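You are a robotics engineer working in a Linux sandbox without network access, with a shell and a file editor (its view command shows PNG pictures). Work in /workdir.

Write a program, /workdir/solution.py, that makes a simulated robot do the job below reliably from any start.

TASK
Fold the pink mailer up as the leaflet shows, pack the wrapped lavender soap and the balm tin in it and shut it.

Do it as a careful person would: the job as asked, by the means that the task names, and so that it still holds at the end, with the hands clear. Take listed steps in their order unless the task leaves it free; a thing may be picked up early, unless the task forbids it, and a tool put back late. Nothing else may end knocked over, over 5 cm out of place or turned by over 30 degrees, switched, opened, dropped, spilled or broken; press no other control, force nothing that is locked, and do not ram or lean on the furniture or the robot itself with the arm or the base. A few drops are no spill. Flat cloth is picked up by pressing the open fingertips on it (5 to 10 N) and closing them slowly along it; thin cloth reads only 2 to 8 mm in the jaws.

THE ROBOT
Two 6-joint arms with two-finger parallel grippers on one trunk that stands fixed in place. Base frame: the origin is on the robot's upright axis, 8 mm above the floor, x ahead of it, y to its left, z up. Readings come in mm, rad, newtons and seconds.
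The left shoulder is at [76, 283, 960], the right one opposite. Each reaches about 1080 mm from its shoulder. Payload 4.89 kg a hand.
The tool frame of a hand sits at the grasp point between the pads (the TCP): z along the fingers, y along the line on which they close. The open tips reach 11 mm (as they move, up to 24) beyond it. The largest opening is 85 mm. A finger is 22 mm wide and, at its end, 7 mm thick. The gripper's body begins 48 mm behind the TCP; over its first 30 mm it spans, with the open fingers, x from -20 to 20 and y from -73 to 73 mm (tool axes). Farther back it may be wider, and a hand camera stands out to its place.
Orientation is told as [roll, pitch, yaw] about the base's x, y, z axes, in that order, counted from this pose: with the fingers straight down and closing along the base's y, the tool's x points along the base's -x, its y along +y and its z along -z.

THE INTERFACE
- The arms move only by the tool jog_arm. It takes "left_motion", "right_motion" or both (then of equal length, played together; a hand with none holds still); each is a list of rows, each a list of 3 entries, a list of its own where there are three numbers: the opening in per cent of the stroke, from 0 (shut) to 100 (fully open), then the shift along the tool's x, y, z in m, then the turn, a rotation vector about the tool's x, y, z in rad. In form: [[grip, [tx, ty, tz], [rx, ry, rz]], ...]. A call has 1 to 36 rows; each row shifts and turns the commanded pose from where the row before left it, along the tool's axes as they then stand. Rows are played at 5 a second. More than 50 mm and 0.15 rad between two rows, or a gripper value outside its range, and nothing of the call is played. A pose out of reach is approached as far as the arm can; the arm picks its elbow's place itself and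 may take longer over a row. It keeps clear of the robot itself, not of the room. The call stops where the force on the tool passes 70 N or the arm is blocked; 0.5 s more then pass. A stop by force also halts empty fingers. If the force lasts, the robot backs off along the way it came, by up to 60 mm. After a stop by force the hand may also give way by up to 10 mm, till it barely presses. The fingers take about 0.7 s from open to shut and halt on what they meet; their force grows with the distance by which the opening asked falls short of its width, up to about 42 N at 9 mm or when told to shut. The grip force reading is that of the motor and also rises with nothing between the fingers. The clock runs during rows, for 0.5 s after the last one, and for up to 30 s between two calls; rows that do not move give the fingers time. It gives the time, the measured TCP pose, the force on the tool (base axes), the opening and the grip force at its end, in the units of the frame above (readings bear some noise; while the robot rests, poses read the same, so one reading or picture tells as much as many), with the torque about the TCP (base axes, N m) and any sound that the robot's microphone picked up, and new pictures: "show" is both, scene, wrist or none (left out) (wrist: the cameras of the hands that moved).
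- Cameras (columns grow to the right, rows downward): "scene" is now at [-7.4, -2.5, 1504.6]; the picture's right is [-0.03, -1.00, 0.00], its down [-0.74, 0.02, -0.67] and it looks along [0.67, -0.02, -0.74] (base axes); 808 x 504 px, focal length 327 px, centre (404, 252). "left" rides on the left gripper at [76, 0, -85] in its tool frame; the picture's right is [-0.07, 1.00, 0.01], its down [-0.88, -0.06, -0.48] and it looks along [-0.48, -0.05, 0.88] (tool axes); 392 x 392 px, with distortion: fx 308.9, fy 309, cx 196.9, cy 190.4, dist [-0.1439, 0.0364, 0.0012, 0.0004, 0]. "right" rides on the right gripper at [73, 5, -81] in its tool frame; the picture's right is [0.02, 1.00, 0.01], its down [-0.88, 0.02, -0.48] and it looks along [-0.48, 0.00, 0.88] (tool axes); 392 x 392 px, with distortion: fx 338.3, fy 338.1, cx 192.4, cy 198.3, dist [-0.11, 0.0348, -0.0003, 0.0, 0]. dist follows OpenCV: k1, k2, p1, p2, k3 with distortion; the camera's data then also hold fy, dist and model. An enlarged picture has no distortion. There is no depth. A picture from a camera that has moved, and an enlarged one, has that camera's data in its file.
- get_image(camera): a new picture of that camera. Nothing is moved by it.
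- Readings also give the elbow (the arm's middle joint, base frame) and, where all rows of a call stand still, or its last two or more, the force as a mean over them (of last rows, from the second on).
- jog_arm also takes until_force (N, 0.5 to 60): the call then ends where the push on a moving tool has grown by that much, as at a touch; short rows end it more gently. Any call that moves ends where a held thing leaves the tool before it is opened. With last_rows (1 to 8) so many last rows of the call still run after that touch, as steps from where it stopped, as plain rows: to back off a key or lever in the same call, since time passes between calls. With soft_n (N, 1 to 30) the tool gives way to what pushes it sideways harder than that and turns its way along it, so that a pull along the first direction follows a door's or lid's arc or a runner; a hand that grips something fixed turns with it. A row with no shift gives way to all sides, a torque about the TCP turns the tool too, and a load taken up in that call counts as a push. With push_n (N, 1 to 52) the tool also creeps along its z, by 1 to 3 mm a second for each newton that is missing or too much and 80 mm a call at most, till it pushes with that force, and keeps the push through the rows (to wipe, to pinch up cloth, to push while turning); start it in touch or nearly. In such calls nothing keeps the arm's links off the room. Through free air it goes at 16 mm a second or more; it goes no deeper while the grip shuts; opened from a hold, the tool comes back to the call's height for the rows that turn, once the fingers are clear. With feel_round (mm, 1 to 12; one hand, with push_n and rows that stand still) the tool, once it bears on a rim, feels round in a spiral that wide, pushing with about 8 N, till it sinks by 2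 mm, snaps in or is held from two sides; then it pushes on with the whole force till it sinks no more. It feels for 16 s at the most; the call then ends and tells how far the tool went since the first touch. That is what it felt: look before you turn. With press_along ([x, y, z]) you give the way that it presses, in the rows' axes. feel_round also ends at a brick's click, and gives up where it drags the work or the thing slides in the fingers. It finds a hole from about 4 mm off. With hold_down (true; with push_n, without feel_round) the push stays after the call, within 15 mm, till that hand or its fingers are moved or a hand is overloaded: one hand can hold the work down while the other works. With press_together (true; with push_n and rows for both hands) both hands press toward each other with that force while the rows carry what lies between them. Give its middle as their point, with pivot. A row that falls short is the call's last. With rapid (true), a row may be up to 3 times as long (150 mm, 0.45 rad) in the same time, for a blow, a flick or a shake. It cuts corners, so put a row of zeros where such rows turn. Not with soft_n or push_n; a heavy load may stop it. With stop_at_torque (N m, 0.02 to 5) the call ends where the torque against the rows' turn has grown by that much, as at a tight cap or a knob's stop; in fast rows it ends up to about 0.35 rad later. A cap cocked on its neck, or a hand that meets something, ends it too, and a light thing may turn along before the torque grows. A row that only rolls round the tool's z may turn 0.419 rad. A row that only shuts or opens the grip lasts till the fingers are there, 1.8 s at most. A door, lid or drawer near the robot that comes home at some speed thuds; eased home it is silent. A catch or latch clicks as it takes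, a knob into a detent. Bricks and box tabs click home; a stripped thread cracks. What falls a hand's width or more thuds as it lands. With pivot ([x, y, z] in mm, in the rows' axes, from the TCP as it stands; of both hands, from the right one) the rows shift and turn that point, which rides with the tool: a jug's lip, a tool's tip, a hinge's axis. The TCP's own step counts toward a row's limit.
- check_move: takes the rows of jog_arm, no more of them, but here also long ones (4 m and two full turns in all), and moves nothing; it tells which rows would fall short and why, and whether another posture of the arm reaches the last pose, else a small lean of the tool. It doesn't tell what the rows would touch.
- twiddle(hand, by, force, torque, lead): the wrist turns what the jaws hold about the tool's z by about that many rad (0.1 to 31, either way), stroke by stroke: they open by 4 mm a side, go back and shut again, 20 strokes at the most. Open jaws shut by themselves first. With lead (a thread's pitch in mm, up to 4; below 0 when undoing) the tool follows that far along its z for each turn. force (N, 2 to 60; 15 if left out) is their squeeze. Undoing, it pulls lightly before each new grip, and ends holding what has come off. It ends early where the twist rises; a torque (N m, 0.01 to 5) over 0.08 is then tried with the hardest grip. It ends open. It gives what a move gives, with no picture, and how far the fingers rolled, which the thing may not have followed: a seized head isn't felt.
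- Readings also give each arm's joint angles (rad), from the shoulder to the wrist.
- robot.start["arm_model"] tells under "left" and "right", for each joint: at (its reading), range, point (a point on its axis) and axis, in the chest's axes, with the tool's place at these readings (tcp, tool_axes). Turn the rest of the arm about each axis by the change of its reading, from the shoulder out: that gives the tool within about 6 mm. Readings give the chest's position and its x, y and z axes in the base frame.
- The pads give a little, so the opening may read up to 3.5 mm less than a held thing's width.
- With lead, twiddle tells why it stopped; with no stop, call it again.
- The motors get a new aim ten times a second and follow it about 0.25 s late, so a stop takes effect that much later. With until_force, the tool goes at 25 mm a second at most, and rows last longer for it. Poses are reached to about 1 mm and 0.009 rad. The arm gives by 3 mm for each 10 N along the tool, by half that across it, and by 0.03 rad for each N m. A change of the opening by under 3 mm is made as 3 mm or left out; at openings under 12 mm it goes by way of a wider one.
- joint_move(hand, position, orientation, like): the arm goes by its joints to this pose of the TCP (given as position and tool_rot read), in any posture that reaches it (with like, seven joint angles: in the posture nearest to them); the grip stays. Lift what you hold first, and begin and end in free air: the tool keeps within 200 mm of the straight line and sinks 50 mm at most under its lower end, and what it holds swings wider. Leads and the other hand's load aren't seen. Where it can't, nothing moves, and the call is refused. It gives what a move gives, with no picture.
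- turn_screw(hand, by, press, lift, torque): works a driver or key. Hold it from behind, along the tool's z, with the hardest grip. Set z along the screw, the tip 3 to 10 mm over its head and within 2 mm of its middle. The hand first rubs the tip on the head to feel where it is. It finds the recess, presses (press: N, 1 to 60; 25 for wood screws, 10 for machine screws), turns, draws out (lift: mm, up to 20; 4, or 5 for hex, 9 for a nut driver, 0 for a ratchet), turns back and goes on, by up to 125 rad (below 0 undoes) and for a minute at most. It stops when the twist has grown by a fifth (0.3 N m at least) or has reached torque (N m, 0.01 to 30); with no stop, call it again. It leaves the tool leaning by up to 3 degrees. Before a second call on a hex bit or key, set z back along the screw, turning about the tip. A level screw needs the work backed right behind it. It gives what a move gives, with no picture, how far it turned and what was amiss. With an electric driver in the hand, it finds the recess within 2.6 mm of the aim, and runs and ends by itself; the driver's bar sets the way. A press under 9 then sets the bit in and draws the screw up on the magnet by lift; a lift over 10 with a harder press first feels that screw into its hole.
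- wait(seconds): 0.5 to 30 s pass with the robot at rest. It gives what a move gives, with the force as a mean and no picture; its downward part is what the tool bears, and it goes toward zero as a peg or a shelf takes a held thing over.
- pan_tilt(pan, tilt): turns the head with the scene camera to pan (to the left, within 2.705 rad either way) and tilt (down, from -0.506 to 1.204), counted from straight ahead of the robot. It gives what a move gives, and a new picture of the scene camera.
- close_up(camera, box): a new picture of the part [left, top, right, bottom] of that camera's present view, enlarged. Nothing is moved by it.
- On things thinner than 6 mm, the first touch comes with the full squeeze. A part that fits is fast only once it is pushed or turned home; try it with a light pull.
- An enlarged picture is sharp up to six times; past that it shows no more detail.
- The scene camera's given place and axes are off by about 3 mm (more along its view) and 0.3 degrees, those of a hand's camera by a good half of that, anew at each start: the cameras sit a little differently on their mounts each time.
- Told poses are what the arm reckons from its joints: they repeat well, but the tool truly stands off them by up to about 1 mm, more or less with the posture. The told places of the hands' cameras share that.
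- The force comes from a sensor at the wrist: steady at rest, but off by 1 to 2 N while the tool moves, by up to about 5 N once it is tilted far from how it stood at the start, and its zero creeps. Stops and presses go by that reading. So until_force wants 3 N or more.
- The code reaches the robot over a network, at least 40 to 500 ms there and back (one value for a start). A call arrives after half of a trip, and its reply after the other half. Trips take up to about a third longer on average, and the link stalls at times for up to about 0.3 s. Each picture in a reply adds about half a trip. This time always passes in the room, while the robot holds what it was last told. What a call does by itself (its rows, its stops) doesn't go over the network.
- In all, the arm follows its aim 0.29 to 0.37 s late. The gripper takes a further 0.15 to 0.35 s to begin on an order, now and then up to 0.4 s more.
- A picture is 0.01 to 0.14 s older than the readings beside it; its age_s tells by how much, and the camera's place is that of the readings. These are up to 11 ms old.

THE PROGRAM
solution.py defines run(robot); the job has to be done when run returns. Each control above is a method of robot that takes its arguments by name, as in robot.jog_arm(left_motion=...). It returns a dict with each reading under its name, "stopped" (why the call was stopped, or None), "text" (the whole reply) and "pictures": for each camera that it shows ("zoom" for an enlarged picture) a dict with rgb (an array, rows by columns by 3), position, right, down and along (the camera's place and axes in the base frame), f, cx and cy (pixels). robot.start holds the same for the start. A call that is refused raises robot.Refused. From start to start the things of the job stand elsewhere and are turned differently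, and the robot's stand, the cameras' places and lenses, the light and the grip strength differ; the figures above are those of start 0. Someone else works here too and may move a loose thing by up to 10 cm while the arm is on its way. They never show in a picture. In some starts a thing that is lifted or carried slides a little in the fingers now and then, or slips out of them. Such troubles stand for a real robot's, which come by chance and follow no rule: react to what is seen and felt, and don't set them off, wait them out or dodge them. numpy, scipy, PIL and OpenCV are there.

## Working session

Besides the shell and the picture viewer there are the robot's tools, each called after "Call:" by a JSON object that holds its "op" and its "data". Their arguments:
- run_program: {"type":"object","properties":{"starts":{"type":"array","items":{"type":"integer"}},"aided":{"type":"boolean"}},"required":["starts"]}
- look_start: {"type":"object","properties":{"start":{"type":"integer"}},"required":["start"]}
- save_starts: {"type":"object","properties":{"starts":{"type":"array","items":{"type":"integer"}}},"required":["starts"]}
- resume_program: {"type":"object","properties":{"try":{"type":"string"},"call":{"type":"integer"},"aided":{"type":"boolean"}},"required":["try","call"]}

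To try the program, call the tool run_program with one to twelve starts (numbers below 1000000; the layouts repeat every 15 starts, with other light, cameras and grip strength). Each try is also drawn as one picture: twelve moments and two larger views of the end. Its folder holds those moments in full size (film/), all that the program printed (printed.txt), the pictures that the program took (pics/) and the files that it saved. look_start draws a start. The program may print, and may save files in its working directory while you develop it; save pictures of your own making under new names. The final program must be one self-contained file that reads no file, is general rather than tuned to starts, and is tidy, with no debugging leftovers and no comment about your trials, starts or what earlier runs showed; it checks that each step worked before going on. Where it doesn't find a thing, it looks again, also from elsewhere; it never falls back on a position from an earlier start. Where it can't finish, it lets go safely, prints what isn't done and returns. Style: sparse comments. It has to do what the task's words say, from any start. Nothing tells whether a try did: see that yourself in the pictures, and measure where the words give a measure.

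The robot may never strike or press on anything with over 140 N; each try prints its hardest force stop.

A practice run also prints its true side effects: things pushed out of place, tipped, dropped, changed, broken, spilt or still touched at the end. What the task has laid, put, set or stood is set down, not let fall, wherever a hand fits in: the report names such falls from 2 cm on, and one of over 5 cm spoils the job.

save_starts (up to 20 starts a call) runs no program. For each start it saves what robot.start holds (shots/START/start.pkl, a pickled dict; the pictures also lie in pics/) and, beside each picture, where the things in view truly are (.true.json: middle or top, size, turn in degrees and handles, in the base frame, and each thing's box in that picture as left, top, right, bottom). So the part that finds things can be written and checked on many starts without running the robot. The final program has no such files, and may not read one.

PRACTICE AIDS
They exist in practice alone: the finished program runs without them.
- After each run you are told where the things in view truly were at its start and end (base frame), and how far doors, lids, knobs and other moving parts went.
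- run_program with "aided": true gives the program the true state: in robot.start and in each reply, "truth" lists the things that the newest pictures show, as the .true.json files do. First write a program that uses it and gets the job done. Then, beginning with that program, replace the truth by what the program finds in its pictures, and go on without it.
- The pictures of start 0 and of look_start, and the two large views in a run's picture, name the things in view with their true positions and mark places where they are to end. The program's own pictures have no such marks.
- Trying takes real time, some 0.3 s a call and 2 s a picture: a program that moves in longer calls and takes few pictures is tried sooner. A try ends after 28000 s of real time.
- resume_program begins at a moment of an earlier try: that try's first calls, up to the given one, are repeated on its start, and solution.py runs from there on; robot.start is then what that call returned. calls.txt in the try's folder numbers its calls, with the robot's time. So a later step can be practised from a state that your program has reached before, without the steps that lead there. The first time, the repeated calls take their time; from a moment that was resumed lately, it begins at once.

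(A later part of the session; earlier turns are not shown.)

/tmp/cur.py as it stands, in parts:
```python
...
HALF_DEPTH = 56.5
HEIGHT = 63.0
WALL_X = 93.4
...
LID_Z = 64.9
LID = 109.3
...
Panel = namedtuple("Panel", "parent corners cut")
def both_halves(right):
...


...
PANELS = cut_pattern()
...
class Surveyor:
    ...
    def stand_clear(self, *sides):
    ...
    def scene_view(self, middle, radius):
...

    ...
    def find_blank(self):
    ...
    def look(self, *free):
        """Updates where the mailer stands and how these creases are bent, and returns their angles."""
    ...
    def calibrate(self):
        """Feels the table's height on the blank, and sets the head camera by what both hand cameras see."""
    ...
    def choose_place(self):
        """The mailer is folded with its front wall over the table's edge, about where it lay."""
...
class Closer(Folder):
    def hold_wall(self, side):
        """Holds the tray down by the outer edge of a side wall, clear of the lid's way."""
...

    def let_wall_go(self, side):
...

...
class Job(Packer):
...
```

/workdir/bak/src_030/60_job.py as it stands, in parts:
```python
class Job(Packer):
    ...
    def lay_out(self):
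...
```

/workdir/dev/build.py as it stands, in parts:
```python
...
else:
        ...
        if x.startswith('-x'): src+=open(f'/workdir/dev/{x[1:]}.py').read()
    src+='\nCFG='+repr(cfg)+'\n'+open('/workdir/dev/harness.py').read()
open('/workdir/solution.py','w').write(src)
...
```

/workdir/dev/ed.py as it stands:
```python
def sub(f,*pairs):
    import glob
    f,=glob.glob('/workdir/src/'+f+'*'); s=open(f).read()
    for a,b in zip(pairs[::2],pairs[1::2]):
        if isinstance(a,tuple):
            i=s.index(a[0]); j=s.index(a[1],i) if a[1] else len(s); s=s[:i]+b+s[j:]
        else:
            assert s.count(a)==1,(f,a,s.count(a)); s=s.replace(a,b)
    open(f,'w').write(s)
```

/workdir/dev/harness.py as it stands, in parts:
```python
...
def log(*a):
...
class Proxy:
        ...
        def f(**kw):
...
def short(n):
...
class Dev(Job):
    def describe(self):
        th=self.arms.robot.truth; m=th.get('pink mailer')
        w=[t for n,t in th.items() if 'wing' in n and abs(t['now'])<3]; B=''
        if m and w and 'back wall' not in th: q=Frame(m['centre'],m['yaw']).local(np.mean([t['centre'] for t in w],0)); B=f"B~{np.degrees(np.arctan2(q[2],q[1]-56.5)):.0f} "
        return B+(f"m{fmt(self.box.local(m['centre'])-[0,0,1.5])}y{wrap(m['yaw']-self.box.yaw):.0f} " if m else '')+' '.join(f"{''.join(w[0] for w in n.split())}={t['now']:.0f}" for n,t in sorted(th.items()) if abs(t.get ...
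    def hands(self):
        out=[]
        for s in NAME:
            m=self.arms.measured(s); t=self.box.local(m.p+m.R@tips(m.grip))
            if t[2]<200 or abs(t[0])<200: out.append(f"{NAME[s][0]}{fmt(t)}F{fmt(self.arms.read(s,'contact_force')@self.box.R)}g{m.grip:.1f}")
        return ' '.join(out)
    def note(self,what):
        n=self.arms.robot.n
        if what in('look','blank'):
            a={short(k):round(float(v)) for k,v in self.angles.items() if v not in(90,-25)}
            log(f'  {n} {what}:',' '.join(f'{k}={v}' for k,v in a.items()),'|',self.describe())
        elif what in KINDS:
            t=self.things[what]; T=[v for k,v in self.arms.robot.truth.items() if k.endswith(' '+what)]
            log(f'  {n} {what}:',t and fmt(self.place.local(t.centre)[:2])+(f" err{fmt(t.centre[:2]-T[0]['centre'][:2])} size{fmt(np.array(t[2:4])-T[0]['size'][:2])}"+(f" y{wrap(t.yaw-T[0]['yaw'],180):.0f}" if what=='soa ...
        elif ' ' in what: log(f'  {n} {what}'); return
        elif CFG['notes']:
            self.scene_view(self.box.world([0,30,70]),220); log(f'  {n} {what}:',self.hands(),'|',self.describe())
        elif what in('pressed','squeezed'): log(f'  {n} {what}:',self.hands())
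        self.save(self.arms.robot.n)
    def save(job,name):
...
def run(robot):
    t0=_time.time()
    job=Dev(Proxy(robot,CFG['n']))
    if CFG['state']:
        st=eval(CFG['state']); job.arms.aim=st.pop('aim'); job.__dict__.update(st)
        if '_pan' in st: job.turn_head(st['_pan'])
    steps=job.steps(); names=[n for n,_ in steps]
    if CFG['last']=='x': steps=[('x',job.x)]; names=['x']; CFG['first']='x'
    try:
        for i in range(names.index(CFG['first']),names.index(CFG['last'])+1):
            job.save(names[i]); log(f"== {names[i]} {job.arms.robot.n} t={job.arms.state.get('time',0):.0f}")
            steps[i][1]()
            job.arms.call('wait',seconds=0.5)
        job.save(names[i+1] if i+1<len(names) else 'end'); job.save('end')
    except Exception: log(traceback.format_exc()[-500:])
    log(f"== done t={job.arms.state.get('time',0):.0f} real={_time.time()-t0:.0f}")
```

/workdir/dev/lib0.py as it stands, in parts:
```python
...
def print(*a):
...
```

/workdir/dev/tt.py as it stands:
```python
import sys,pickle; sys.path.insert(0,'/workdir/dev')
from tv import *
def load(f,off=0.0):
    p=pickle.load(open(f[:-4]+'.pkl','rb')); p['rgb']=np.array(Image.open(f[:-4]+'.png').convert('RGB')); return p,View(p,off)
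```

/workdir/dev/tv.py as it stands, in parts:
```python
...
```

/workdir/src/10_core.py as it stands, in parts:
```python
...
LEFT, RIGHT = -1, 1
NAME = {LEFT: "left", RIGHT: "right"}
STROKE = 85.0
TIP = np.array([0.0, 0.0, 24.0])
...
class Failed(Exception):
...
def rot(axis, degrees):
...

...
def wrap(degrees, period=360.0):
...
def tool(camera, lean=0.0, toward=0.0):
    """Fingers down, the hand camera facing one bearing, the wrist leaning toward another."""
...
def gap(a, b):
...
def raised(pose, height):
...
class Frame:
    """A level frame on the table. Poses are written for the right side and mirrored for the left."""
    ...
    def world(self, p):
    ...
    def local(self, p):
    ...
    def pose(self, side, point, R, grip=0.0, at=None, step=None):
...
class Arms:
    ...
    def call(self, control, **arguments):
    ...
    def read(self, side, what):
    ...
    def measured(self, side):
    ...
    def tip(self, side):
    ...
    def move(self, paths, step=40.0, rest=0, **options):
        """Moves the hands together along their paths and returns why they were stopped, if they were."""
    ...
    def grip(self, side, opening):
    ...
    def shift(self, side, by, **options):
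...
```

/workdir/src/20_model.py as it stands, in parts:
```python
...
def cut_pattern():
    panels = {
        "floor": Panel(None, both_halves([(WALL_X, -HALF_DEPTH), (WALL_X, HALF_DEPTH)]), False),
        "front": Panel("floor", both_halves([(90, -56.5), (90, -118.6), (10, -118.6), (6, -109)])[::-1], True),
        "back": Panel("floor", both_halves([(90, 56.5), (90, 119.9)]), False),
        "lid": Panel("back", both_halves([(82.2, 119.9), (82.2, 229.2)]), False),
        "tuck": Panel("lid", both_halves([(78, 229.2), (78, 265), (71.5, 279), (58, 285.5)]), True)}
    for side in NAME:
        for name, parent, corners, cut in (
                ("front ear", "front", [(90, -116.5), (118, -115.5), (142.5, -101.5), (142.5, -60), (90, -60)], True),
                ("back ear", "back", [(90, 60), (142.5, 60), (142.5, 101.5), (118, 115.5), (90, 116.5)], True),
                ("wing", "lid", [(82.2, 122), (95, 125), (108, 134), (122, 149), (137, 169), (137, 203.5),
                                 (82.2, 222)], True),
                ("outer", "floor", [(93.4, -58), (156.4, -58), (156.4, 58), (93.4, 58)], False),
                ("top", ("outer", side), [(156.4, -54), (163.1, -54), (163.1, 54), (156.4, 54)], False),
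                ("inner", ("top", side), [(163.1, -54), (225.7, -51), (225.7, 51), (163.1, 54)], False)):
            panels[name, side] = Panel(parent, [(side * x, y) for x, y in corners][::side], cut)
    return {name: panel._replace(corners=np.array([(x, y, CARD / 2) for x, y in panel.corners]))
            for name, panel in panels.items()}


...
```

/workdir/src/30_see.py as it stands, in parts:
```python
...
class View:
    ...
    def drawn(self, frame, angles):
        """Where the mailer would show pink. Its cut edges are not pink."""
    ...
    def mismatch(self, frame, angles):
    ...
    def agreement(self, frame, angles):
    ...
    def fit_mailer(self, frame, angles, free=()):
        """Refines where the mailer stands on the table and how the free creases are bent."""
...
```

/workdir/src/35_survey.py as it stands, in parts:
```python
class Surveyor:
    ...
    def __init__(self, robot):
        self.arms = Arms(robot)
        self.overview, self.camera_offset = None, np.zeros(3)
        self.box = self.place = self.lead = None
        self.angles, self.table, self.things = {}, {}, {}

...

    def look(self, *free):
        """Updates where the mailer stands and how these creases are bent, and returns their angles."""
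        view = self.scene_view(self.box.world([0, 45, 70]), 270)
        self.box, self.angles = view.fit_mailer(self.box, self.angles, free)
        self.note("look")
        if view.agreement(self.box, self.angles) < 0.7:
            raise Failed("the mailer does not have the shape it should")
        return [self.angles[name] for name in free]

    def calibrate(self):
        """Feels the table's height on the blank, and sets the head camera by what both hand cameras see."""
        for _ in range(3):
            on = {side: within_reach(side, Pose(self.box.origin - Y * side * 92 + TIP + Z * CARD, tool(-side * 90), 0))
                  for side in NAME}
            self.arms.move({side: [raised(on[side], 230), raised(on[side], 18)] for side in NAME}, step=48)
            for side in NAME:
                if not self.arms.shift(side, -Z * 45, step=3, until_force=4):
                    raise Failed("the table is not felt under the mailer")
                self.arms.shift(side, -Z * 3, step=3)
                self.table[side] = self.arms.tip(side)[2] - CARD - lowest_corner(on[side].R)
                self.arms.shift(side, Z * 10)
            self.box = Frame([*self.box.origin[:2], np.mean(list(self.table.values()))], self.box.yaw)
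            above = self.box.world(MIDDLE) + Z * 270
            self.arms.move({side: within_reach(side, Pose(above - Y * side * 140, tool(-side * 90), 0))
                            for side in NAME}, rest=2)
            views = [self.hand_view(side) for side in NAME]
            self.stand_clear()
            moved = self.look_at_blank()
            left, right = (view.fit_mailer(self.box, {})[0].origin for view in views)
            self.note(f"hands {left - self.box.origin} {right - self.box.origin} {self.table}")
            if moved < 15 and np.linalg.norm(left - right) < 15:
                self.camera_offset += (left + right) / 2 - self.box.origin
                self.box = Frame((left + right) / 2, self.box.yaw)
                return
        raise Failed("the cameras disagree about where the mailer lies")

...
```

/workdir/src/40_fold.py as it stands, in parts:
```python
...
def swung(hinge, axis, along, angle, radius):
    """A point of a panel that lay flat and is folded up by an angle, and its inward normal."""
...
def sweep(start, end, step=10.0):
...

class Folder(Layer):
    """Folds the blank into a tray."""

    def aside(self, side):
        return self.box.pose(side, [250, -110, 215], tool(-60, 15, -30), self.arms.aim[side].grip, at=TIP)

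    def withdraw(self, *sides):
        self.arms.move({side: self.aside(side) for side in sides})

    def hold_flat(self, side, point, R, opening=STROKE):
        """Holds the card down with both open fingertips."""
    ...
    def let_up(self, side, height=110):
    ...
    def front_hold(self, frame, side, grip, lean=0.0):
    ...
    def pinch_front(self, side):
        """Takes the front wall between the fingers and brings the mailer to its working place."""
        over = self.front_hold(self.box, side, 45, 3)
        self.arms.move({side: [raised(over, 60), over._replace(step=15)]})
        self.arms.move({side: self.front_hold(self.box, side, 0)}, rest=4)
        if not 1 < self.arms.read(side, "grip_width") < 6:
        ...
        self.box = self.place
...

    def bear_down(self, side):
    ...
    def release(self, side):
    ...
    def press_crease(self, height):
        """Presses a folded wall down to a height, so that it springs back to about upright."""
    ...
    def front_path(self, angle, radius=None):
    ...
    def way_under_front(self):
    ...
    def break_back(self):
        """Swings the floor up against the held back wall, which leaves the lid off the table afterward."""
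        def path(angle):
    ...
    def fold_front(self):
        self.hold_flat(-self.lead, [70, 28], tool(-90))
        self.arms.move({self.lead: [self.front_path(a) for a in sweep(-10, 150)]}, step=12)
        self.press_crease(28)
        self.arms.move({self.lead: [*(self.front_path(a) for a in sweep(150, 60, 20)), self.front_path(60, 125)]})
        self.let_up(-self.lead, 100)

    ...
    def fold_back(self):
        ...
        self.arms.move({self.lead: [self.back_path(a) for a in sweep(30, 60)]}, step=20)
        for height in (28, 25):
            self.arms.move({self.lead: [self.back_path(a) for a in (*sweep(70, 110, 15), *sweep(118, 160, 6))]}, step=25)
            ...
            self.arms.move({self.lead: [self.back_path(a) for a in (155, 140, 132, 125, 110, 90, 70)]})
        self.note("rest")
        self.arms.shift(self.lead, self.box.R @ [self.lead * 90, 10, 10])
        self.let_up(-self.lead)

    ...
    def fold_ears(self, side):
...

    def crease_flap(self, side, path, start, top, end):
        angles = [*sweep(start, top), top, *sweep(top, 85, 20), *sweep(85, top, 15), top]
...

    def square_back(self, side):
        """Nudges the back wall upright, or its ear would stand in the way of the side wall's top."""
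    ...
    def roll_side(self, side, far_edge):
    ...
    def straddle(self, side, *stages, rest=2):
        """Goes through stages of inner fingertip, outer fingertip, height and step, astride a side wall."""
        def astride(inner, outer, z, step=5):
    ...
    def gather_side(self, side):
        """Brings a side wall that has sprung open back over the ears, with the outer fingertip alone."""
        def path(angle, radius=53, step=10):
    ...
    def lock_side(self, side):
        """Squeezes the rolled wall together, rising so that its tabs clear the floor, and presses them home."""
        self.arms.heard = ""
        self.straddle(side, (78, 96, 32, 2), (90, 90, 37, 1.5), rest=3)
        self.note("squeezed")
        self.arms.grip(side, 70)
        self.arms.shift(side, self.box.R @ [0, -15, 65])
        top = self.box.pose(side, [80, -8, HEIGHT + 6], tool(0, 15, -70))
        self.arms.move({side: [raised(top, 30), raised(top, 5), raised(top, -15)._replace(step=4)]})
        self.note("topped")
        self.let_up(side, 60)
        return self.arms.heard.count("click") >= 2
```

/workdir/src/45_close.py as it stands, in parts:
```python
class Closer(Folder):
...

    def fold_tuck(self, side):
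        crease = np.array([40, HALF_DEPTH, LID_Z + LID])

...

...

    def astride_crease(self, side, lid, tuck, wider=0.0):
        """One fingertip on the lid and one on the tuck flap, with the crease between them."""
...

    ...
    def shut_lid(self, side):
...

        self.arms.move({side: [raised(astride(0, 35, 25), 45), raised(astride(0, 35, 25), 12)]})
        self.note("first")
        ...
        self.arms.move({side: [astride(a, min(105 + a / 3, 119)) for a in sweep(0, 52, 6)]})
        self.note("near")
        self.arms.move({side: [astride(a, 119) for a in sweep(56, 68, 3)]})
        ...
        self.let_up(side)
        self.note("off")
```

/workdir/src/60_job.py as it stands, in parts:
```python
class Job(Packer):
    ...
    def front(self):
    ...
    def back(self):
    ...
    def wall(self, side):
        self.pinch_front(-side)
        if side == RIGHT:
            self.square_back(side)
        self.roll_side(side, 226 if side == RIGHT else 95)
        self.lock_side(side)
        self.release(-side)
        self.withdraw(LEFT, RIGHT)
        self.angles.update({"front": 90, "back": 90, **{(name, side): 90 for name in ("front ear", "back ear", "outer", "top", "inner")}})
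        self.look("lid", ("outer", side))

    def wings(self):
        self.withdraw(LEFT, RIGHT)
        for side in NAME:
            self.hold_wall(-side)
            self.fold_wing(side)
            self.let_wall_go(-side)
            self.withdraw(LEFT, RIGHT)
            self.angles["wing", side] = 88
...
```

Call:
{"op": "resume_program", "data": {"try": "035_start0", "call": 122, "aided": true}}

```text
start 0: the program ran to its end; ended at 351 s after 35 calls; force stops 0; side effects: gift box right inner is still touched; picture: runs/042_start0/film.png
truly, at the start (base frame, mm): pink mailer middle [801.0, 145.0, 734.0], turned 147.0 degrees; wrapped lavender soap middle [742.0, 341.0, 743.0], turned 17.0 degrees; pink mailer inside top [798.0, 141.0, 735.0], turned 147.0 degrees; balm tin middle [716.0, -222.0, 741.0], turned 176.0 degrees; pink mailer right inner wall middle [638.0, 250.0, 734.0], turned to 0.0 degrees (shut 90.0, open 0.0); pink mailer right wall top middle [666.0, 231.0, 734.0], turned to 0.0 degrees (shut 90.0, open 0.0); pink mailer right outer wall middle [696.0, 213.0, 734.0], turned to -0.0 degrees (shut 90.0, open 0.0); pink mailer right front ear middle [751.0, 280.0, 734.0], turned to -0.0 degrees (shut 90.0, open 0.0); pink mailer tuck flap middle [661.0, -71.0, 734.0], turned to -0.0 degrees (shut 90.0, open 0.0); hair tonic bottle middle [696.0, -408.0, 807.0], turned 156.0 degrees; pink mailer right back ear middle [657.0, 134.0, 734.0], turned to 0.0 degrees (shut 90.0, open 0.0); toothpaste tube middle [821.0, -373.0, 812.0], turned 33.0 degrees; pink mailer lid middle [706.0, -2.0, 734.0], turned to -0.0 degrees (shut 90.0, open 0.0); pink mailer right lid wing middle [617.0, 55.0, 734.0], turned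 to 0.0 degrees (shut 90.0, open 0.0); pink mailer left lid wing middle [794.0, -59.0, 734.0], turned to 0.0 degrees (shut 90.0, open 0.0); pink mailer front wall middle [848.0, 218.0, 734.0], turned to 0.0 degrees (shut 90.0, open 0.0)
truly, at the end (base frame, mm): pink mailer middle [674.0, 76.0, 734.0], turned -93.0 degrees; wrapped lavender soap middle [911.0, 393.0, 743.0], turned -1.0 degrees; pink mailer inside top [678.0, 75.0, 736.0], turned -93.0 degrees; balm tin middle [908.0, -217.0, 741.0], turned 172.0 degrees; pink mailer right inner wall middle [663.0, -118.0, 734.0], turned to 0.3 degrees (shut 90.0, open 0.0); pink mailer right wall top middle [665.0, -84.0, 734.0], turned to -0.3 degrees (shut 90.0, open 0.0); pink mailer right outer wall middle [667.0, -49.0, 734.0], turned to -0.0 degrees (shut 90.0, open 0.0); pink mailer left lid wing middle [725.0, 178.0, 852.0], turned to 0.1 degrees (shut 90.0, open 0.0); pink mailer right back ear middle [736.0, -37.0, 766.0], turned to -40.0 degrees (shut 90.0, open 0.0); pink mailer right front ear middle [593.0, -31.0, 761.0], turned to -31.2 degrees (shut 90.0, open 0.0); pink mailer left back ear middle [748.0, 181.0, 766.0], turned to -39.9 degrees (shut 90.0, open 0.0); pink mailer lid middle [719.0, 73.0, 851.0], turned to -3.8 degrees (shut 90.0, open 0.0); pink mailer right lid wing middle [713.0, -32.0, 852.0], turned to 0.1 degrees (shut 90.0, open 0.0); pink mailer tuck flap middle [714.0, 74.0, 934.0], turned to 0.5 degrees (shut 90.0, open 0.0); pink mailer back wall middle [726.0, 73.0, 765.0], turned to 97.1 degrees (shut 90.0, open 0.0); pink mailer left outer wall middle [680.0, 201.0, 734.0], turned to 0.0 degrees (shut 90.0, open 0.0)
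truly, parts that move: pink mailer right inner wall turns from 90 (shut) to 0 (open) degrees: 0 at the start, 0 to 0.3 on the way, 0.3 at the end; pink mailer right wall top turns from 90 (shut) to 0 (open) degrees: 0 at the start, -0.3 to 0.1 on the way, -0.3 at the end; pink mailer right outer wall turns from 90 (shut) to 0 (open) degrees: -0 at the start, -0 to 0.3 on the way, -0 at the end; pink mailer right front ear turns from 90 (shut) to 0 (open) degrees: -0 at the start, -31.3 to -0 on the way, -31.2 at the end; pink mailer tuck flap turns from 90 (shut) to 0 (open) degrees: -0 at the start, -0 to 0.5 on the way, 0.5 at the end; pink mailer right back ear turns from 90 (shut) to 0 (open) degrees: 0 at the start, -77.4 to 0.1 on the way, -40 at the end; pink mailer lid turns from 90 (shut) to 0 (open) degrees: -0 at the start, -18.4 to 4 on the way, -3.8 at the end; pink mailer right lid wing turns from 90 (shut) to 0 (open) degrees: 0 at the start, 0 to 0.2 on the way, 0.1 at the end
```

```bash
cd /workdir && dev/l | cut -c1-200 | sed 's/ r(18[^|]*//; s/rbe.*//'
```

```text
/workdir/runs/042_start0
== x 123 t=268
  129 pressed: l(-32,15,27)F(-7,0,51)g0.0| m(-1,1,0)y0 bw=153 fw=79 lbe=-34 
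  131 rest: l(-94,127,133)F(-1,-1,-1)g0.0| m(-1,0,0)y0 bw=82 lbe=-16 
  135 pressed: l(-31,13,23)F(-3,-4,50)g0.0| m(-1,0,0)y0 bw=157 fw=79 lbe=-54 l=-9 
  137 rest: l(-94,127,132)F(-1,-1,-1)g0.0| m(-1,0,0)y0 lbe=-29 
  141 pressed: l(-30,11,20)F(-3,-6,41)g0.0| m(-1,0,0)y0 bw=162 fw=79 lbe=-70 l=-16 
  143 rest: l(-94,127,133)F(-2,-1,-1)g0.0| m(-1,0,0)y0 bw=93 lbe=-34 
  147 pressed: l(-30,10,19)F(-3,-8,45)g0.0| m(-1,-1,0)y0 bw=163 fw=79 lbe=-76 l=-18 
  149 rest: l(-94,127,133)F(-1,-1,-1)g0.0| m(-1,-1,0)y0 bw=96 lbe=-38 l=-3 
  153 pressed: l(-30,9,19)F(-3,-8,45)g0.0| m(-1,0,0)y0 bw=163 fw=79 lbe=-77 l=-18 
  155 rest: l(-94,126,133)F(-1,0,-1)g0.0| m(-1,0,0)y0 bw=97 lbe=-40 l=-4 
== done t=351 real=129
```

```bash
cd /workdir; cat > dev/x1.py <<'E'

def _x(self):
    side=RIGHT
    self.arms.grip(side,5); self.note("light")
    for d in (8,8,8,8):
        self.arms.shift(side,-Z*d,step=3,rest=1); self.note("down")
        if self.arms.read(side,'contact_force')[2]>42 or self.box.local(self.arms.tip(side))[2]<20: break
    self.arms.grip(side,30); self.note("loose")
    self.straddle(side,(55,125,45),rest=3); self.note("open")
Job.x=_x
E
python3 dev/build.py dev 202 x 041 -x1
```

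```text
resume 041_start0 202
```

Call:
{"op": "resume_program", "data": {"try": "041_start0", "call": 205, "aided": true}}

```text
start 0: the program ran to its end; ended at 496 s after 16 calls; force stops 0; side effects: gift box front is still touched; picture: runs/043_start0/film.png
truly, at the start (base frame, mm): pink mailer middle [801.0, 145.0, 734.0], turned 147.0 degrees; wrapped lavender soap middle [742.0, 341.0, 743.0], turned 17.0 degrees; pink mailer inside top [798.0, 141.0, 735.0], turned 147.0 degrees; balm tin middle [716.0, -222.0, 741.0], turned 176.0 degrees; pink mailer right inner wall middle [638.0, 250.0, 734.0], turned to 0.0 degrees (shut 90.0, open 0.0); pink mailer right wall top middle [666.0, 231.0, 734.0], turned to 0.0 degrees (shut 90.0, open 0.0); pink mailer right outer wall middle [696.0, 213.0, 734.0], turned to -0.0 degrees (shut 90.0, open 0.0); pink mailer right front ear middle [751.0, 280.0, 734.0], turned to -0.0 degrees (shut 90.0, open 0.0); pink mailer tuck flap middle [661.0, -71.0, 734.0], turned to -0.0 degrees (shut 90.0, open 0.0); hair tonic bottle middle [696.0, -408.0, 807.0], turned 156.0 degrees; pink mailer right back ear middle [657.0, 134.0, 734.0], turned to 0.0 degrees (shut 90.0, open 0.0); toothpaste tube middle [821.0, -373.0, 812.0], turned 33.0 degrees; pink mailer lid middle [706.0, -2.0, 734.0], turned to -0.0 degrees (shut 90.0, open 0.0); pink mailer right lid wing middle [617.0, 55.0, 734.0], turned to 0.0 degrees (shut 90.0, open 0.0); pink mailer left lid wing middle [794.0, -59.0, 734.0], turned to 0.0 degrees (shut 90.0, open 0.0); pink mailer front wall middle [848.0, 218.0, 734.0], turned to 0.0 degrees (shut 90.0, open 0.0)
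truly, at the end (base frame, mm): pink mailer middle [675.0, 74.0, 734.0], turned -93.0 degrees; wrapped lavender soap middle [911.0, 393.0, 743.0], turned -1.0 degrees; pink mailer inside top [679.0, 74.0, 736.0], turned -93.0 degrees; pink mailer right wall top middle [671.0, -16.0, 798.0], turned to 79.2 degrees (shut 90.0, open 0.0); pink mailer right inner wall middle [671.0, -12.0, 767.0], turned to 100.0 degrees (shut 90.0, open 0.0); pink mailer right outer wall middle [671.0, -19.0, 766.0], turned to 89.6 degrees (shut 90.0, open 0.0); pink mailer right front ear middle [639.0, -14.0, 765.0], turned to 89.5 degrees (shut 90.0, open 0.0); pink mailer front wall middle [619.0, 77.0, 765.0], turned to 89.4 degrees (shut 90.0, open 0.0); pink mailer left front ear middle [648.0, 169.0, 764.0], turned to 83.3 degrees (shut 90.0, open 0.0); pink mailer right lid wing middle [729.0, -34.0, 852.0], turned to 1.0 degrees (shut 90.0, open 0.0); pink mailer left back ear middle [713.0, 166.0, 765.0], turned to 81.7 degrees (shut 90.0, open 0.0); pink mailer left outer wall middle [682.0, 199.0, 734.0], turned to 0.8 degrees (shut 90.0, open 0.0); pink mailer back wall middle [733.0, 71.0, 766.0], turned to 87.9 degrees (shut 90.0, open 0.0); pink mailer lid middle [735.0, 71.0, 852.0], turned to 1.3 degrees (shut 90.0, open 0.0); pink mailer left wall top middle [683.0, 234.0, 735.0], turned to 1.0 degrees (shut 90.0, open 0.0); pink mailer left lid wing middle [740.0, 176.0, 852.0], turned to 0.3 degrees (shut 90.0, open 0.0)
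truly, parts that move: pink mailer right inner wall turns from 90 (shut) to 0 (open) degrees: 0 at the start, 0 to 114.4 on the way, 100 at the end; pink mailer right wall top turns from 90 (shut) to 0 (open) degrees: 0 at the start, 0 to 80.4 on the way, 79.2 at the end; pink mailer right outer wall turns from 90 (shut) to 0 (open) degrees: -0 at the start, -0 to 90.2 on the way, 89.6 at the end; pink mailer right front ear turns from 90 (shut) to 0 (open) degrees: -0 at the start, -0 to 89.7 on the way, 89.5 at the end; pink mailer tuck flap turns from 90 (shut) to 0 (open) degrees: -0 at the start, -0 to 0.5 on the way, 0.5 at the end; pink mailer right back ear turns from 90 (shut) to 0 (open) degrees: 0 at the start, 0 to 0 on the way, 0 at the end; pink mailer lid turns from 90 (shut) to 0 (open) degrees: -0 at the start, -0 to 1.5 on the way, 1.3 at the end; pink mailer right lid wing turns from 90 (shut) to 0 (open) degrees: 0 at the start, 0 to 1 on the way, 1 at the end
```

```bash
cd /workdir && dev/l | cut -c1-200 | sed 's/lbe=.*lfe=83//; s/ l(-3[^ ]*//'
```

```text
/workdir/runs/043_start0
== x 203 t=480
  204 light: r(90,-10,33)F(1,-1,-3)g9.4 | m(0,2,2)y-0 bw=86  riw=114 rwt=66
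  206 down: r(90,-10,32)F(0,-2,6)g9.4 | m(0,2,1)y-0 bw=86  riw=114 rwt=66
  208 down: r(90,-9,31)F(2,-4,21)g9.4 | m(0,2,0)y-0 bw=86  riw=114 rwt=66
  #210 heard: click, click
  210 down: r(90,-9,28)F(4,-5,29)g9.7 | m(0,2,0)y-0 bw=87  riw=100 rwt=80
  212 down: r(90,-8,20)F(4,-2,30)g9.7 | m(0,2,0)y-0 bw=88  riw=100 rwt=80
  214 loose: r(90,-8,20)F(1,-1,0)g30.2 | m(0,2,0)y-0 bw=88  riw=100 rwt=79
  216 open: r(90,-11,45)F(0,-1,-1)g69.8 | m(0,1,0)y-0 bw=88  riw=100 rwt=79
== done t=496 real=36
```

```bash
cd /workdir; tail -3 runs/030*/log.txt | cut -c1-220; python3 - <<'E'
import sys; sys.path.insert(0,'/workdir/dev')
from ed import sub
sub('20','both_halves([(WALL_X, -HALF_DEPTH), (WALL_X, HALF_DEPTH)]), False)','both_halves([(WALL_X, HALF_DEPTH), (WALL_X, -HALF_DEPTH)])[::-1], False)')
from tt import *
np.set_printoptions(precision=0,suppress=True,legacy='1.25')
off=np.array([1.1,5.2,0]); F=Frame([674.1,75.1,732.3],266.5)
fe={("front ear",s):-30 for s in NAME}; be={("back ear",s):-25 for s in NAME}
ears={(n,s):85 for n in("front ear","back ear") for s in NAME}
def t(f,base,g,F=F):
    p,v=load('runs/'+f+'_scene.png',off); t0=time.time(); fr,a=v.fit_mailer(F,{**base,**g},list(g))
    print(f[-4:],list(g.values()),'->',np.array([a[k] for k in g]),(fr.origin-p['truth']['pink mailer']['centre'])[:2],round(wrap(fr.yaw-p['truth']['pink mailer']['yaw'])),f'a={v.agreement(fr,a):.3f} {time.time()-t0:.1f}s')
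for f in('035_start0/s121','035_start0/s133'):
    t(f,fe,dict(floor=0,front=90,back=30)); t(f,fe,dict(floor=25,front=90,back=25)); t(f,{},dict(floor=0,front=0,back=0))
t('036_start0/s138',{**fe,**be},dict(front=90,back=90))
for d,y in(([70,70,0],0),([-30,-95,0],15),([100,0,0],-20)): t('036_start0/s138',{**fe,**be,'front':85,'back':90},{},Frame(F.origin+d,F.yaw+y))
B=dict(front=85,back=85,**fe,**{}); B.update(be)
t('036_start0/s138',B,{("front ear",1):85,("back ear",1):85}); t('036_start0/s138',B,{("front ear",1):-30,("back ear",1):-30})
B.update(ears); W=lambda *a:dict(zip((("outer",1),("top",1),("inner",1)),a))
for f in('036_start0/s178','037_start0/s208','040_start0/s196'):
    for a in((0,0,0),(45,40,62),(90,90,90)): t(f,B,W(*a))
E
```

```text
  #248 stopped in row 3 (left hand): the held thing left the tool; the commanded pose is now the measured one
  252 look: m(-1,3,-0) y0 t0 liw=86 llw=89 lwt=93 l=92 rlw=89 soap(16,7,12)-90  tin(-39,23,11)78
== done t=483 real=284
s121 [0, 90, 30] -> [ 0. 84. 29.] [-2. -1.] 0 a=0.979 0.3s
s121 [25, 90, 25] -> [ 1. 81. 30.] [-2. -1.] 0 a=0.978 0.3s
s121 [0, 0, 0] -> [ 0. 50. 29.] [-2. -1.] 0 a=0.967 0.3s
s133 [0, 90, 30] -> [ 11. 142.   8.] [8. 1.] 0 a=0.923 0.5s
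s133 [25, 90, 25] -> [25. 77. 27.] [-12.   1.] 0 a=0.943 0.3s
s133 [0, 0, 0] -> [24. 16. 24.] [-4. -1.] 0 a=0.960 0.3s
s138 [90, 90] -> [79. 88.] [-0. -0.] 0 a=0.980 0.2s
s138 [] -> [] [ 0. -1.] 0 a=0.949 0.1s
s138 [] -> [] [ 0. -0.] 0 a=0.949 0.1s
s138 [] -> [] [-0.  0.] 0 a=0.948 0.1sTraceback (most recent call last):
  File "<stdin>", line 16, in <module>
TypeError: keywords must be strings
```

```bash
cd /workdir && cat >> dev/tt.py <<'E'
np.set_printoptions(precision=0,suppress=True,legacy='1.25')
def overlay(v,fr,a):
    d=v.drawn(fr,a); return np.dstack([v.pink,d,np.where(v.known,np.minimum(d,v.pink),120)]).astype(np.uint8)
E
python3 - <<'E'
import sys; sys.path.insert(0,'/workdir/dev')
from tt import *
off=np.array([1.1,5.2,0]); F=Frame([674.1,75.1,732.3],266.5)
fe={("front ear",s):-31 for s in NAME}
p,v=load('runs/035_start0/s133_scene.png',off); a={**fe,'floor':25,'back':25,'front':80}; print(p['truth']['pink mailer'])
o=[overlay(v,F,a)]
p,v=load('runs/036_start0/s178_scene.png',off); a={**{(n,s):83 for n in("front ear","back ear") for s in NAME},'front':84,'back':76}; o.append(overlay(v,*v.fit_mailer(F,a)))
Image.fromarray(np.hstack(o)).resize((1300,405)).save('/tmp/s.png')
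E
```

```text
{'name': 'pink mailer', 'centre': [680.0, 75.0, 754.0], 'size': [186.0, 113.0, 3.0], 'yaw': -94.0, 'tilt': 21, 'foot_top_z': [733.0, 776.0]}
```

View /tmp/s.png

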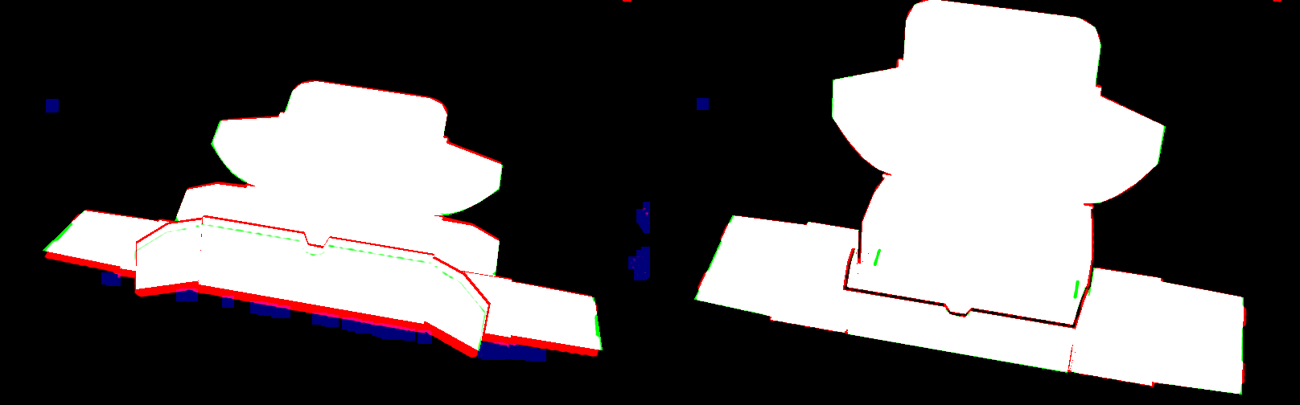

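```bash
cd /workdir && python3 - <<'E'
import sys; sys.path.insert(0,'/workdir/dev')
from ed import sub
sub('20','"back": Panel("floor",','"back": Panel(None,')
sub('30','''        self.pink = (255 * np.clip(pink, 0, 1)).astype(np.uint8)
''','''        shade = cv2.cvtColor(picture["rgb"], cv2.COLOR_RGB2GRAY)
        flutes = np.abs(np.log((shade + 12.0) / (cv2.medianBlur(shade, 11) + 12.0))) > 0.25
        self.pink = cv2.morphologyEx((255 * np.clip(pink, 0, 1) * ~flutes).astype(np.uint8), cv2.MORPH_OPEN,
                                     np.ones((4, 4)), anchor=(-1, -1))
''','np.ones((4, 4)), anchor=(-1, -1))','np.ones((5, 5)))','angles[name] + np.arange(-45, 46, 3)','angles[name] + np.arange(-48, 49, 2)')
E
cat > /tmp/t1.py <<'E'
import sys; sys.path.insert(0,'/workdir/dev')
from tt import *
off=np.array([1.1,5.2,0]); F=Frame([674.1,75.1,732.3],266.5)
fe={("front ear",s):-30 for s in NAME}; be={("back ear",s):-25 for s in NAME}
ears={(n,s):85 for n in("front ear","back ear") for s in NAME}
def t(f,base,g,F=F):
    p,v=load('runs/'+f+'_scene.png',off); t0=time.time(); fr,a=v.fit_mailer(F,{**base,**g},list(g))
    print(f[-4:],list(g.values()),'->',np.array([a[k] for k in g]),(fr.origin-p['truth']['pink mailer']['centre'])[:2],f'a={v.agreement(fr,a):.3f}'); return overlay(v,fr,a)
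for f in('035_start0/s121','035_start0/s133'):
    t(f,fe,dict(floor=0,front=90,back=30)); o=t(f,fe,dict(floor=22,front=90,back=0)); t(f,{},dict(floor=0,front=0,back=0))
B={'front':80,'back':88,**fe,**be}
t('036_start0/s138',B,{("front ear",1):85,("back ear",1):85}); t('036_start0/s138',B,{("front ear",1):-30,("back ear",1):-30})
B.update(ears); W=lambda *a:dict(zip((("outer",1),("top",1),("inner",1),'front','back'),a+(85,85)))
for f in('036_start0/s178','037_start0/s208'):
    for a in((0,0,0),(45,40,62),(90,90,90)): o2=t(f,B,W(*a))
Image.fromarray(np.hstack([o,o2])).resize((1300,405)).save('/tmp/s.png')
E
python3 /tmp/t1.py
```

```text
s121 [0, 90, 30] -> [ 0. 83. 29.] [-1. -0.] a=0.979
s121 [22, 90, 0] -> [ 6. 74. 32.] [-9. -1.] a=0.948
s121 [0, 0, 0] -> [ 4. 40. 29.] [-2. -1.] a=0.951
s133 [0, 90, 30] -> [10. 97. -5.] [19. -0.] a=0.897
s133 [22, 90, 0] -> [22. 82.  1.] [-6.  1.] a=0.968
s133 [0, 0, 0] -> [21. 22.  0.] [-4.  0.] a=0.967
s138 [85, 85] -> [ 94. -23.] [-0. -1.] a=0.967
s138 [-30, -30] -> [-33. -22.] [-0. -1.] a=0.976
s178 [0, 0, 0, 85, 85] -> [-2.  4.  1. 83. 76.] [-1.  1.] a=0.975
s178 [45, 40, 62, 85, 85] -> [ -1. 118.  63.  83.  76.] [-1.  0.] a=0.952
s178 [90, 90, 90, 85, 85] -> [ 11. 256.  90.  85.  76.] [-2.  1.] a=0.960
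s208 [0, 0, 0, 85, 85] -> [-90.   0.   0.  90.  88.] [-1.  1.] a=0.965
s208 [45, 40, 62, 85, 85] -> [ 89.  74. -39.  90.  88.] [-0.  0.] a=0.974
s208 [90, 90, 90, 85, 85] -> [89. 73. -6. 90. 88.] [-0.  0.] a=0.974
```

```bash
cd /workdir && python3 - <<'E'
import sys; sys.path.insert(0,'/workdir/dev')
from ed import sub
sub('35',('    def look(self, *free)','    def calibrate'),'''    def look(self, free=(), *guesses):
        """Updates where the mailer stands and how the free creases are bent. The likeliest guess comes first."""
        view = self.scene_view(self.box.world([0, 50, 75]), 290)
        fits = [view.fit_mailer(self.box, {**self.angles, **guess}, free) for guess in (*guesses, {})]
        box, angles = min(fits, key=lambda fit: view.mismatch(*fit) * (0.9 if fit is fits[0] else 1))
        if view.agreement(box, angles) < 0.75:
            raise Failed("the mailer does not have the shape it should")
        self.box = box
        self.angles.update(angles)
        self.note(f"look {view.agreement(box, angles) * 100}")

''','self.angles, self.table, self.things = {}, {}, {}','self.angles, self.table, self.things = dict.fromkeys(PANELS, 0), {}, {}')
sub('40','over = self.front_hold(self.box, side, 45, 3)','over = self.front_hold(self.box, side, 45, 0.5 * (90 - self.angles["front"]))',
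('        self.arms.move({self.lead: [self.front_path(a) for a in sweep(-10, 150)]}','        self.let_up(-self.lead, 100)'),
'''        for start in -10, 75:
            self.arms.move({self.lead: [self.front_path(a) for a in sweep(start, 152)]}, step=12)
            self.press_crease(16)
            self.arms.move({self.lead: [self.front_path(a) for a in sweep(150, 65, 20)]})
        self.arms.move({self.lead: self.front_path(60, 125)})
''','for height in (28, 25):','for height in 25, 22, 21:','        self.note("rest")\n','',
('        self.pinch_front(-side)\n        self.bear_down(-side)','    def crease_flap'),'''        self.pinch_front(-side)
        self.bear_down(-side)
        if self.angles["front ear", side] < LEAST["ear"]:
            start = min(self.angles["front ear", side] - 18, 10)
            self.arms.move({side: [raised(front(start), 80), front(start)._replace(step=25)]})
            self.crease_flap(side, front, start, 158, 70)
            self.arms.move({side: [raised(front(70), 70)]})
        if self.angles["back ear", side] < LEAST["ear"]:
            self.arms.move({side: [self.box.pose(side, point, tool(8, 40, 8)) for point in
                                   ([175, -20, 80], [175, 105, 40], [140, 118, 25], [112, 116, 20])]}, step=30)
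            self.crease_flap(side, back, -55, 160, 130)
            out = raised(back(130), 70)
            self.arms.move({side: out._replace(p=out.p - self.box.R @ Y * 15)}, step=25)
        self.withdraw(side)
        self.release(-side)

''',
('        self.arms.heard = ""\n        self.straddle',None),'''        self.arms.heard = ""
        for squeeze in 5, 2, 0:
            self.straddle(side, (78, 96, 32, 2), (90 - squeeze / 2, 90 + squeeze / 2, 37, 1.5), rest=3)
            self.note("squeezed")
            if self.arms.read(side, "grip_width") > 14:
                break
            for down in 16, 7, 6, 6, 6, 6:
                self.arms.shift(side, -Z * down, step=4)
                if self.arms.heard.count("click") >= 2 or self.arms.read(side, "contact_force")[2] > 46 \\
                        or self.box.local(self.arms.tip(side))[2] < 22:
                    break
            self.note("squeezed")
            if "click" in self.arms.heard:
                break
            self.arms.grip(side, 20)
        self.arms.move({side: self.arms.measured(side)._replace(grip=self.arms.aim[side].grip)})
        self.straddle(side, (55, 125, 42, 20), rest=4)
        self.arms.shift(side, self.box.R @ [0, -15, 65])
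        if "click" in self.arms.heard:
            top = self.box.pose(side, [80, -8, HEIGHT + 6], tool(0, 15, -70))
            self.arms.move({side: [raised(top, 30), raised(top, 5), raised(top, -15)._replace(step=4)]})
            self.let_up(side, 60)
''','''class Folder(Layer):''','''# The least angles at which folded panels must rest for the next step to work.
LEAST = {"front": 76, "back": 87, "ear": 70, "wing": 80, "tuck": 25, "lid": 85}


class Folder(Layer):''',
'''        self.hold_flat(-self.lead, [70, 28], tool(-90))
''','''        if self.angles["front"] < 10:
            self.break_back()
        else:
            self.arms.move({self.lead: self.way_under_front()})
        self.hold_flat(-self.lead, [70, 28], tool(-90))
''')
sub('45',('    def fold_tuck','    def astride_crease'),'''    def lid_lean(self):
        """How far the lid leans forward from upright."""
        return self.angles["back"] + self.angles["lid"] - 90

    def fold_tuck(self, side):
        def held(angle, grip, out=18, lid=0):
            crease, turn = swung([40, HALF_DEPTH, LID_Z], X, Z, lid, LID)[0], rot(X, lid + angle)
            return self.box.pose(side, crease + turn @ Z * out, turn @ tool(0, 35, 0), grip, at=TIP)

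        lean = self.lid_lean()
        self.arms.move({side: [self.box.pose(side, [120, -40, 250], tool(0, 35, 0), 50), held(0, 50, 80, lean),
                               held(0, 50, lid=lean)._replace(step=20)]})
        if not 1 < self.arms.grip(side, 0) < 8:
            raise Failed("the tuck flap is not in the fingers")
        self.note("pinched")
        self.arms.move({side: [held(a, 0) for a in sweep(8, 88, 8)]})
        self.note("turned")
        self.arms.move({side: [held(a, 0) for a in sweep(80, 48, 8)]})
        self.arms.grip(side, 40)
        self.arms.move({side: held(48, 40, 80)})

''',('        self.arms.move({side: [raised(astride(0, 35, 25), 45)','        self.note("near")'),'''        lid, tuck = min(self.lid_lean(), 46), self.angles["tuck"] - 5
        self.arms.move({side: [self.box.pose(side, [120, -40, 260], tool(0), 60), raised(astride(lid, tuck, 25), 50),
                               raised(astride(lid, tuck, 25), 12)]})
        self.note("first")
        self.arms.move({side: [astride(lid, a, np.interp(a, [tuck, 105], [25, 6])) for a in sweep(tuck + 5, 105)]})
        self.note("vee")
        self.arms.move({side: [astride(a, np.interp(a, [0, 42], [105, 119])) for a in sweep(lid, 52, 6)]})
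''','        self.arms.heard = ""\n','','        self.note("off")\n','')
open('src/60_job.py','w').write('''

def both(name, angle):
    return {(name, side): angle for side in NAME}


class Job(Packer):
    def let_go(self):
        """Sets down or releases whatever the hands hold and draws them clear."""
        for side in NAME:
            width = self.arms.read(side, "grip_width")
            if width > self.arms.aim[side].grip + 1.5:
                if width > 35:
                    self.arms.shift(side, -Z * 150, step=5, until_force=8)
                self.arms.grip(side, min(STROKE, width + (8 if width > 35 else 50)))
        for side in NAME:
            if self.box.local(self.arms.tip(side))[2] < 200:
                self.arms.shift(side, -self.arms.aim[side].R[:, 2] * 90, step=15)
        self.stand_clear()

    def until(self, act, done, tries=3):
        """Acts until a look shows that it has worked."""
        trouble = Failed("it did not stay as it should")
        for _ in range(tries):
            try:
                self.withdraw(LEFT, RIGHT)
                act()
                self.withdraw(LEFT, RIGHT)
            except Failed as failure:
                trouble = failure
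                self.note(f"trouble: {failure}")
                self.let_go()
            if done():
                return
        raise trouble

    def survey(self):
        self.stand_clear()
        self.find_blank()
        self.calibrate()
        self.choose_place()

    def front_wall(self):
        def act():
            if max(self.angles[name] for name in ("floor", "front", "back")) < 10:
                self.lay_out()
            self.fold_front()

        def done():
            up = {"front": 88, **both("front ear", -35)}
            self.look(["floor", "front", "back"], {**up, "floor": 0, "back": 30}, {**up, "floor": 22, "back": 0})
            return self.angles["front"] > LEAST["front"]

        self.until(act, done)

    def back_wall(self):
        def done():
            self.look(["front", "back", "lid", *both("front ear", 0)],
                      {"floor": 0, "back": 92, **both("back ear", -33)}, {"floor": 22, "back": 0})
            return self.angles["back"] > LEAST["back"]

        self.until(self.fold_back, done)

    def ears(self, side):
        ears = {("front ear", side): 85, ("back ear", side): 85}

        def done():
            self.look(["front", "back", *ears], ears)
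            return all(self.angles[ear] > LEAST["ear"] for ear in ears)

        self.until(lambda: self.fold_ears(side), done)

    def side_wall(self, side):
        def shape(*angles):
            return {(name, side): angle for name, angle in zip(("outer", "top", "inner", "front ear", "back ear"), angles)}

        def act():
            self.pinch_front(-side)
            if self.angles["back"] < 87:
                self.square_back(side)
            if self.angles["top", side]:
                self.bear_down(-side)
                self.gather_side(side)
            else:
                self.roll_side(side, 95 if self.angles["top", -side] else 226)
            self.lock_side(side)
            self.release(-side)

        def done():
            self.look(["front", "back", ("outer", side)], shape(90, 90, 90, 90, 90), shape(45, 40, 62), shape(45, 40, 10))
            return self.angles["outer", side] > 80

        self.until(act, done, 4)

    def held_by_wall(self, side, act):
        self.hold_wall(-side)
        act(side)
        self.let_wall_go(-side)

    def wing(self, side):
        def done():
            self.look(["lid", ("wing", side)], {("wing", side): 88})
            return self.angles["wing", side] > LEAST["wing"]

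        self.until(lambda: self.held_by_wall(side, self.fold_wing), done)

    def tuck(self):
        def done():
            self.look(["lid", "tuck"], {"tuck": 42})
            return self.angles["tuck"] > LEAST["tuck"]

        self.until(lambda: self.held_by_wall(self.lead, self.fold_tuck), done)

    def shut(self):
        def done():
            self.arms.call("wait", seconds=3)
            self.look(["lid"], {"lid": 90, "tuck": 92}, {"lid": 35, "tuck": 62})
            return self.angles["lid"] > LEAST["lid"]

        self.until(lambda: self.held_by_wall(self.lead, self.shut_lid), done)

    def steps(self):
        return [("survey", self.survey), ("room", self.make_room), ("lay", self.lay_out), ("front", self.front_wall), ("back", self.back_wall),
                ("earsL", lambda: self.ears(LEFT)), ("earsR", lambda: self.ears(RIGHT)),
                ("wallR", lambda: self.side_wall(RIGHT)), ("wallL", lambda: self.side_wall(LEFT)),
                ("pack", self.pack), ("wingL", lambda: self.wing(LEFT)), ("wingR", lambda: self.wing(RIGHT)), ("tuck", self.tuck), ("shut", self.shut)]
''')
sub('40','''        self.arms.move({side: self.aside(side) for side in sides})
''','''        if any(gap(self.aside(side), self.arms.aim[side]) > 20 for side in sides):
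            self.arms.move({side: self.aside(side) for side in sides})
''')
s=open('dev/harness.py').read()
s=s.replace("""        if what in('look','blank'):
            a={short(k):round(float(v)) for k,v in self.angles.items() if v not in(90,-25)}""","""        if what.split()[0] in('look','blank'):
            a={short(k):round(float(v)) for k,v in self.angles.items() if v!=getattr(Dev,'old',{}).get(k,0) and v!=90}; Dev.old=dict(self.angles)""")
s=s.replace("job.__dict__.update(st)\n","job.angles.update(st.pop('angles')); job.__dict__.update(st)\n")
s=s.replace("""if abs(t.get('now',0))>2.5 and not""","""if self.changed(n,t.get('now',0)) and not""")
s=s.replace("    def hands(self):","""    def changed(self,n,v,seen={}):
        if abs(seen.get(n,0)-v)>2.5: seen[n]=v; return True
    def hands(self):""")
open('dev/harness.py','w').write(s)
E
python3 dev/build.py dev front shut 035 -q
```

```text
resume 035_start0 105
```

Call:
{"op": "resume_program", "data": {"try": "035_start0", "call": 105, "aided": true}}

```text
start 0: the program ran to its end; ended at 834 s after 266 calls; force stops 0; side effects: none; picture: runs/044_start0/film.png
truly, at the start (base frame, mm): pink mailer middle [801.0, 145.0, 734.0], turned 147.0 degrees; wrapped lavender soap middle [742.0, 341.0, 743.0], turned 17.0 degrees; pink mailer inside top [798.0, 141.0, 735.0], turned 147.0 degrees; balm tin middle [716.0, -222.0, 741.0], turned 176.0 degrees; pink mailer right inner wall middle [638.0, 250.0, 734.0], turned to 0.0 degrees (shut 90.0, open 0.0); pink mailer right wall top middle [666.0, 231.0, 734.0], turned to 0.0 degrees (shut 90.0, open 0.0); pink mailer right outer wall middle [696.0, 213.0, 734.0], turned to -0.0 degrees (shut 90.0, open 0.0); pink mailer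 right front ear middle [751.0, 280.0, 734.0], turned to -0.0 degrees (shut 90.0, open 0.0); pink mailer tuck flap middle [661.0, -71.0, 734.0], turned to -0.0 degrees (shut 90.0, open 0.0); hair tonic bottle middle [696.0, -408.0, 807.0], turned 156.0 degrees; pink mailer right back ear middle [657.0, 134.0, 734.0], turned to 0.0 degrees (shut 90.0, open 0.0); toothpaste tube middle [821.0, -373.0, 812.0], turned 33.0 degrees; pink mailer lid middle [706.0, -2.0, 734.0], turned to -0.0 degrees (shut 90.0, open 0.0); pink mailer right lid wing middle [617.0, 55.0, 734.0], turned to 0.0 degrees (shut 90.0, open 0.0); pink mailer left lid wing middle [794.0, -59.0, 734.0], turned to 0.0 degrees (shut 90.0, open 0.0); pink mailer front wall middle [848.0, 218.0, 734.0], turned to 0.0 degrees (shut 90.0, open 0.0)
truly, at the end (base frame, mm): pink mailer middle [672.0, 76.0, 734.0], turned -92.0 degrees; wrapped lavender soap middle [676.0, 94.0, 746.0], turned -1.0 degrees; pink mailer left wall top middle [674.0, 166.0, 797.0], turned to 85.4 degrees (shut 90.0, open 0.0); pink mailer right wall top middle [669.0, -14.0, 797.0], turned to 85.5 degrees (shut 90.0, open 0.0); pink mailer right front ear middle [637.0, -13.0, 764.0], turned to 89.5 degrees (shut 90.0, open 0.0); pink mailer left outer wall middle [675.0, 170.0, 766.0], turned to 89.6 degrees (shut 90.0, open 0.0); pink mailer right outer wall middle [669.0, -17.0, 766.0], turned to 89.6 degrees (shut 90.0, open 0.0); pink mailer left lid wing middle [674.0, 159.0, 774.0], turned to 89.0 degrees (shut 90.0, open 0.0); pink mailer right lid wing middle [669.0, -6.0, 774.0], turned to 89.0 degrees (shut 90.0, open 0.0); pink mailer left inner wall middle [674.0, 163.0, 767.0], turned to 93.9 degrees (shut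 90.0, open 0.0); pink mailer right inner wall middle [669.0, -10.0, 767.0], turned to 93.8 degrees (shut 90.0, open 0.0); hair tonic bottle middle [696.0, -408.0, 807.0], turned 156.0 degrees; pink mailer lid middle [672.0, 76.0, 798.0], turned to 88.1 degrees (shut 90.0, open 0.0); pink mailer tuck flap middle [618.0, 78.0, 770.0], turned to 91.5 degrees (shut 90.0, open 0.0); pink mailer front wall middle [615.0, 78.0, 765.0], turned to 89.2 degrees (shut 90.0, open 0.0); pink mailer back wall middle [728.0, 75.0, 766.0], turned to 91.2 degrees (shut 90.0, open 0.0)
truly, parts that move: pink mailer right inner wall turns from 90 (shut) to 0 (open) degrees: 0 at the start, 0 to 109.8 on the way, 93.8 at the end; pink mailer right wall top turns from 90 (shut) to 0 (open) degrees: 0 at the start, -0.3 to 87.6 on the way, 85.5 at the end; pink mailer right outer wall turns from 90 (shut) to 0 (open) degrees: -0 at the start, -0.8 to 90.4 on the way, 89.6 at the end; pink mailer right front ear turns from 90 (shut) to 0 (open) degrees: -0 at the start, -78.9 to 155.8 on the way, 89.5 at the end; pink mailer tuck flap turns from 90 (shut) to 0 (open) degrees: -0 at the start, -0.9 to 116.2 on the way, 91.5 at the end; pink mailer right back ear turns from 90 (shut) to 0 (open) degrees: 0 at the start, -67.5 to 154.6 on the way, 89.5 at the end; pink mailer lid turns from 90 (shut) to 0 (open) degrees: -0 at the start, -15.6 to 88.1 on the way, 88.1 at the end; pink mailer right lid wing turns from 90 (shut) to 0 (open) degrees: 0 at the start, -1.2 to 156.2 on the way, 89 at the end
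```

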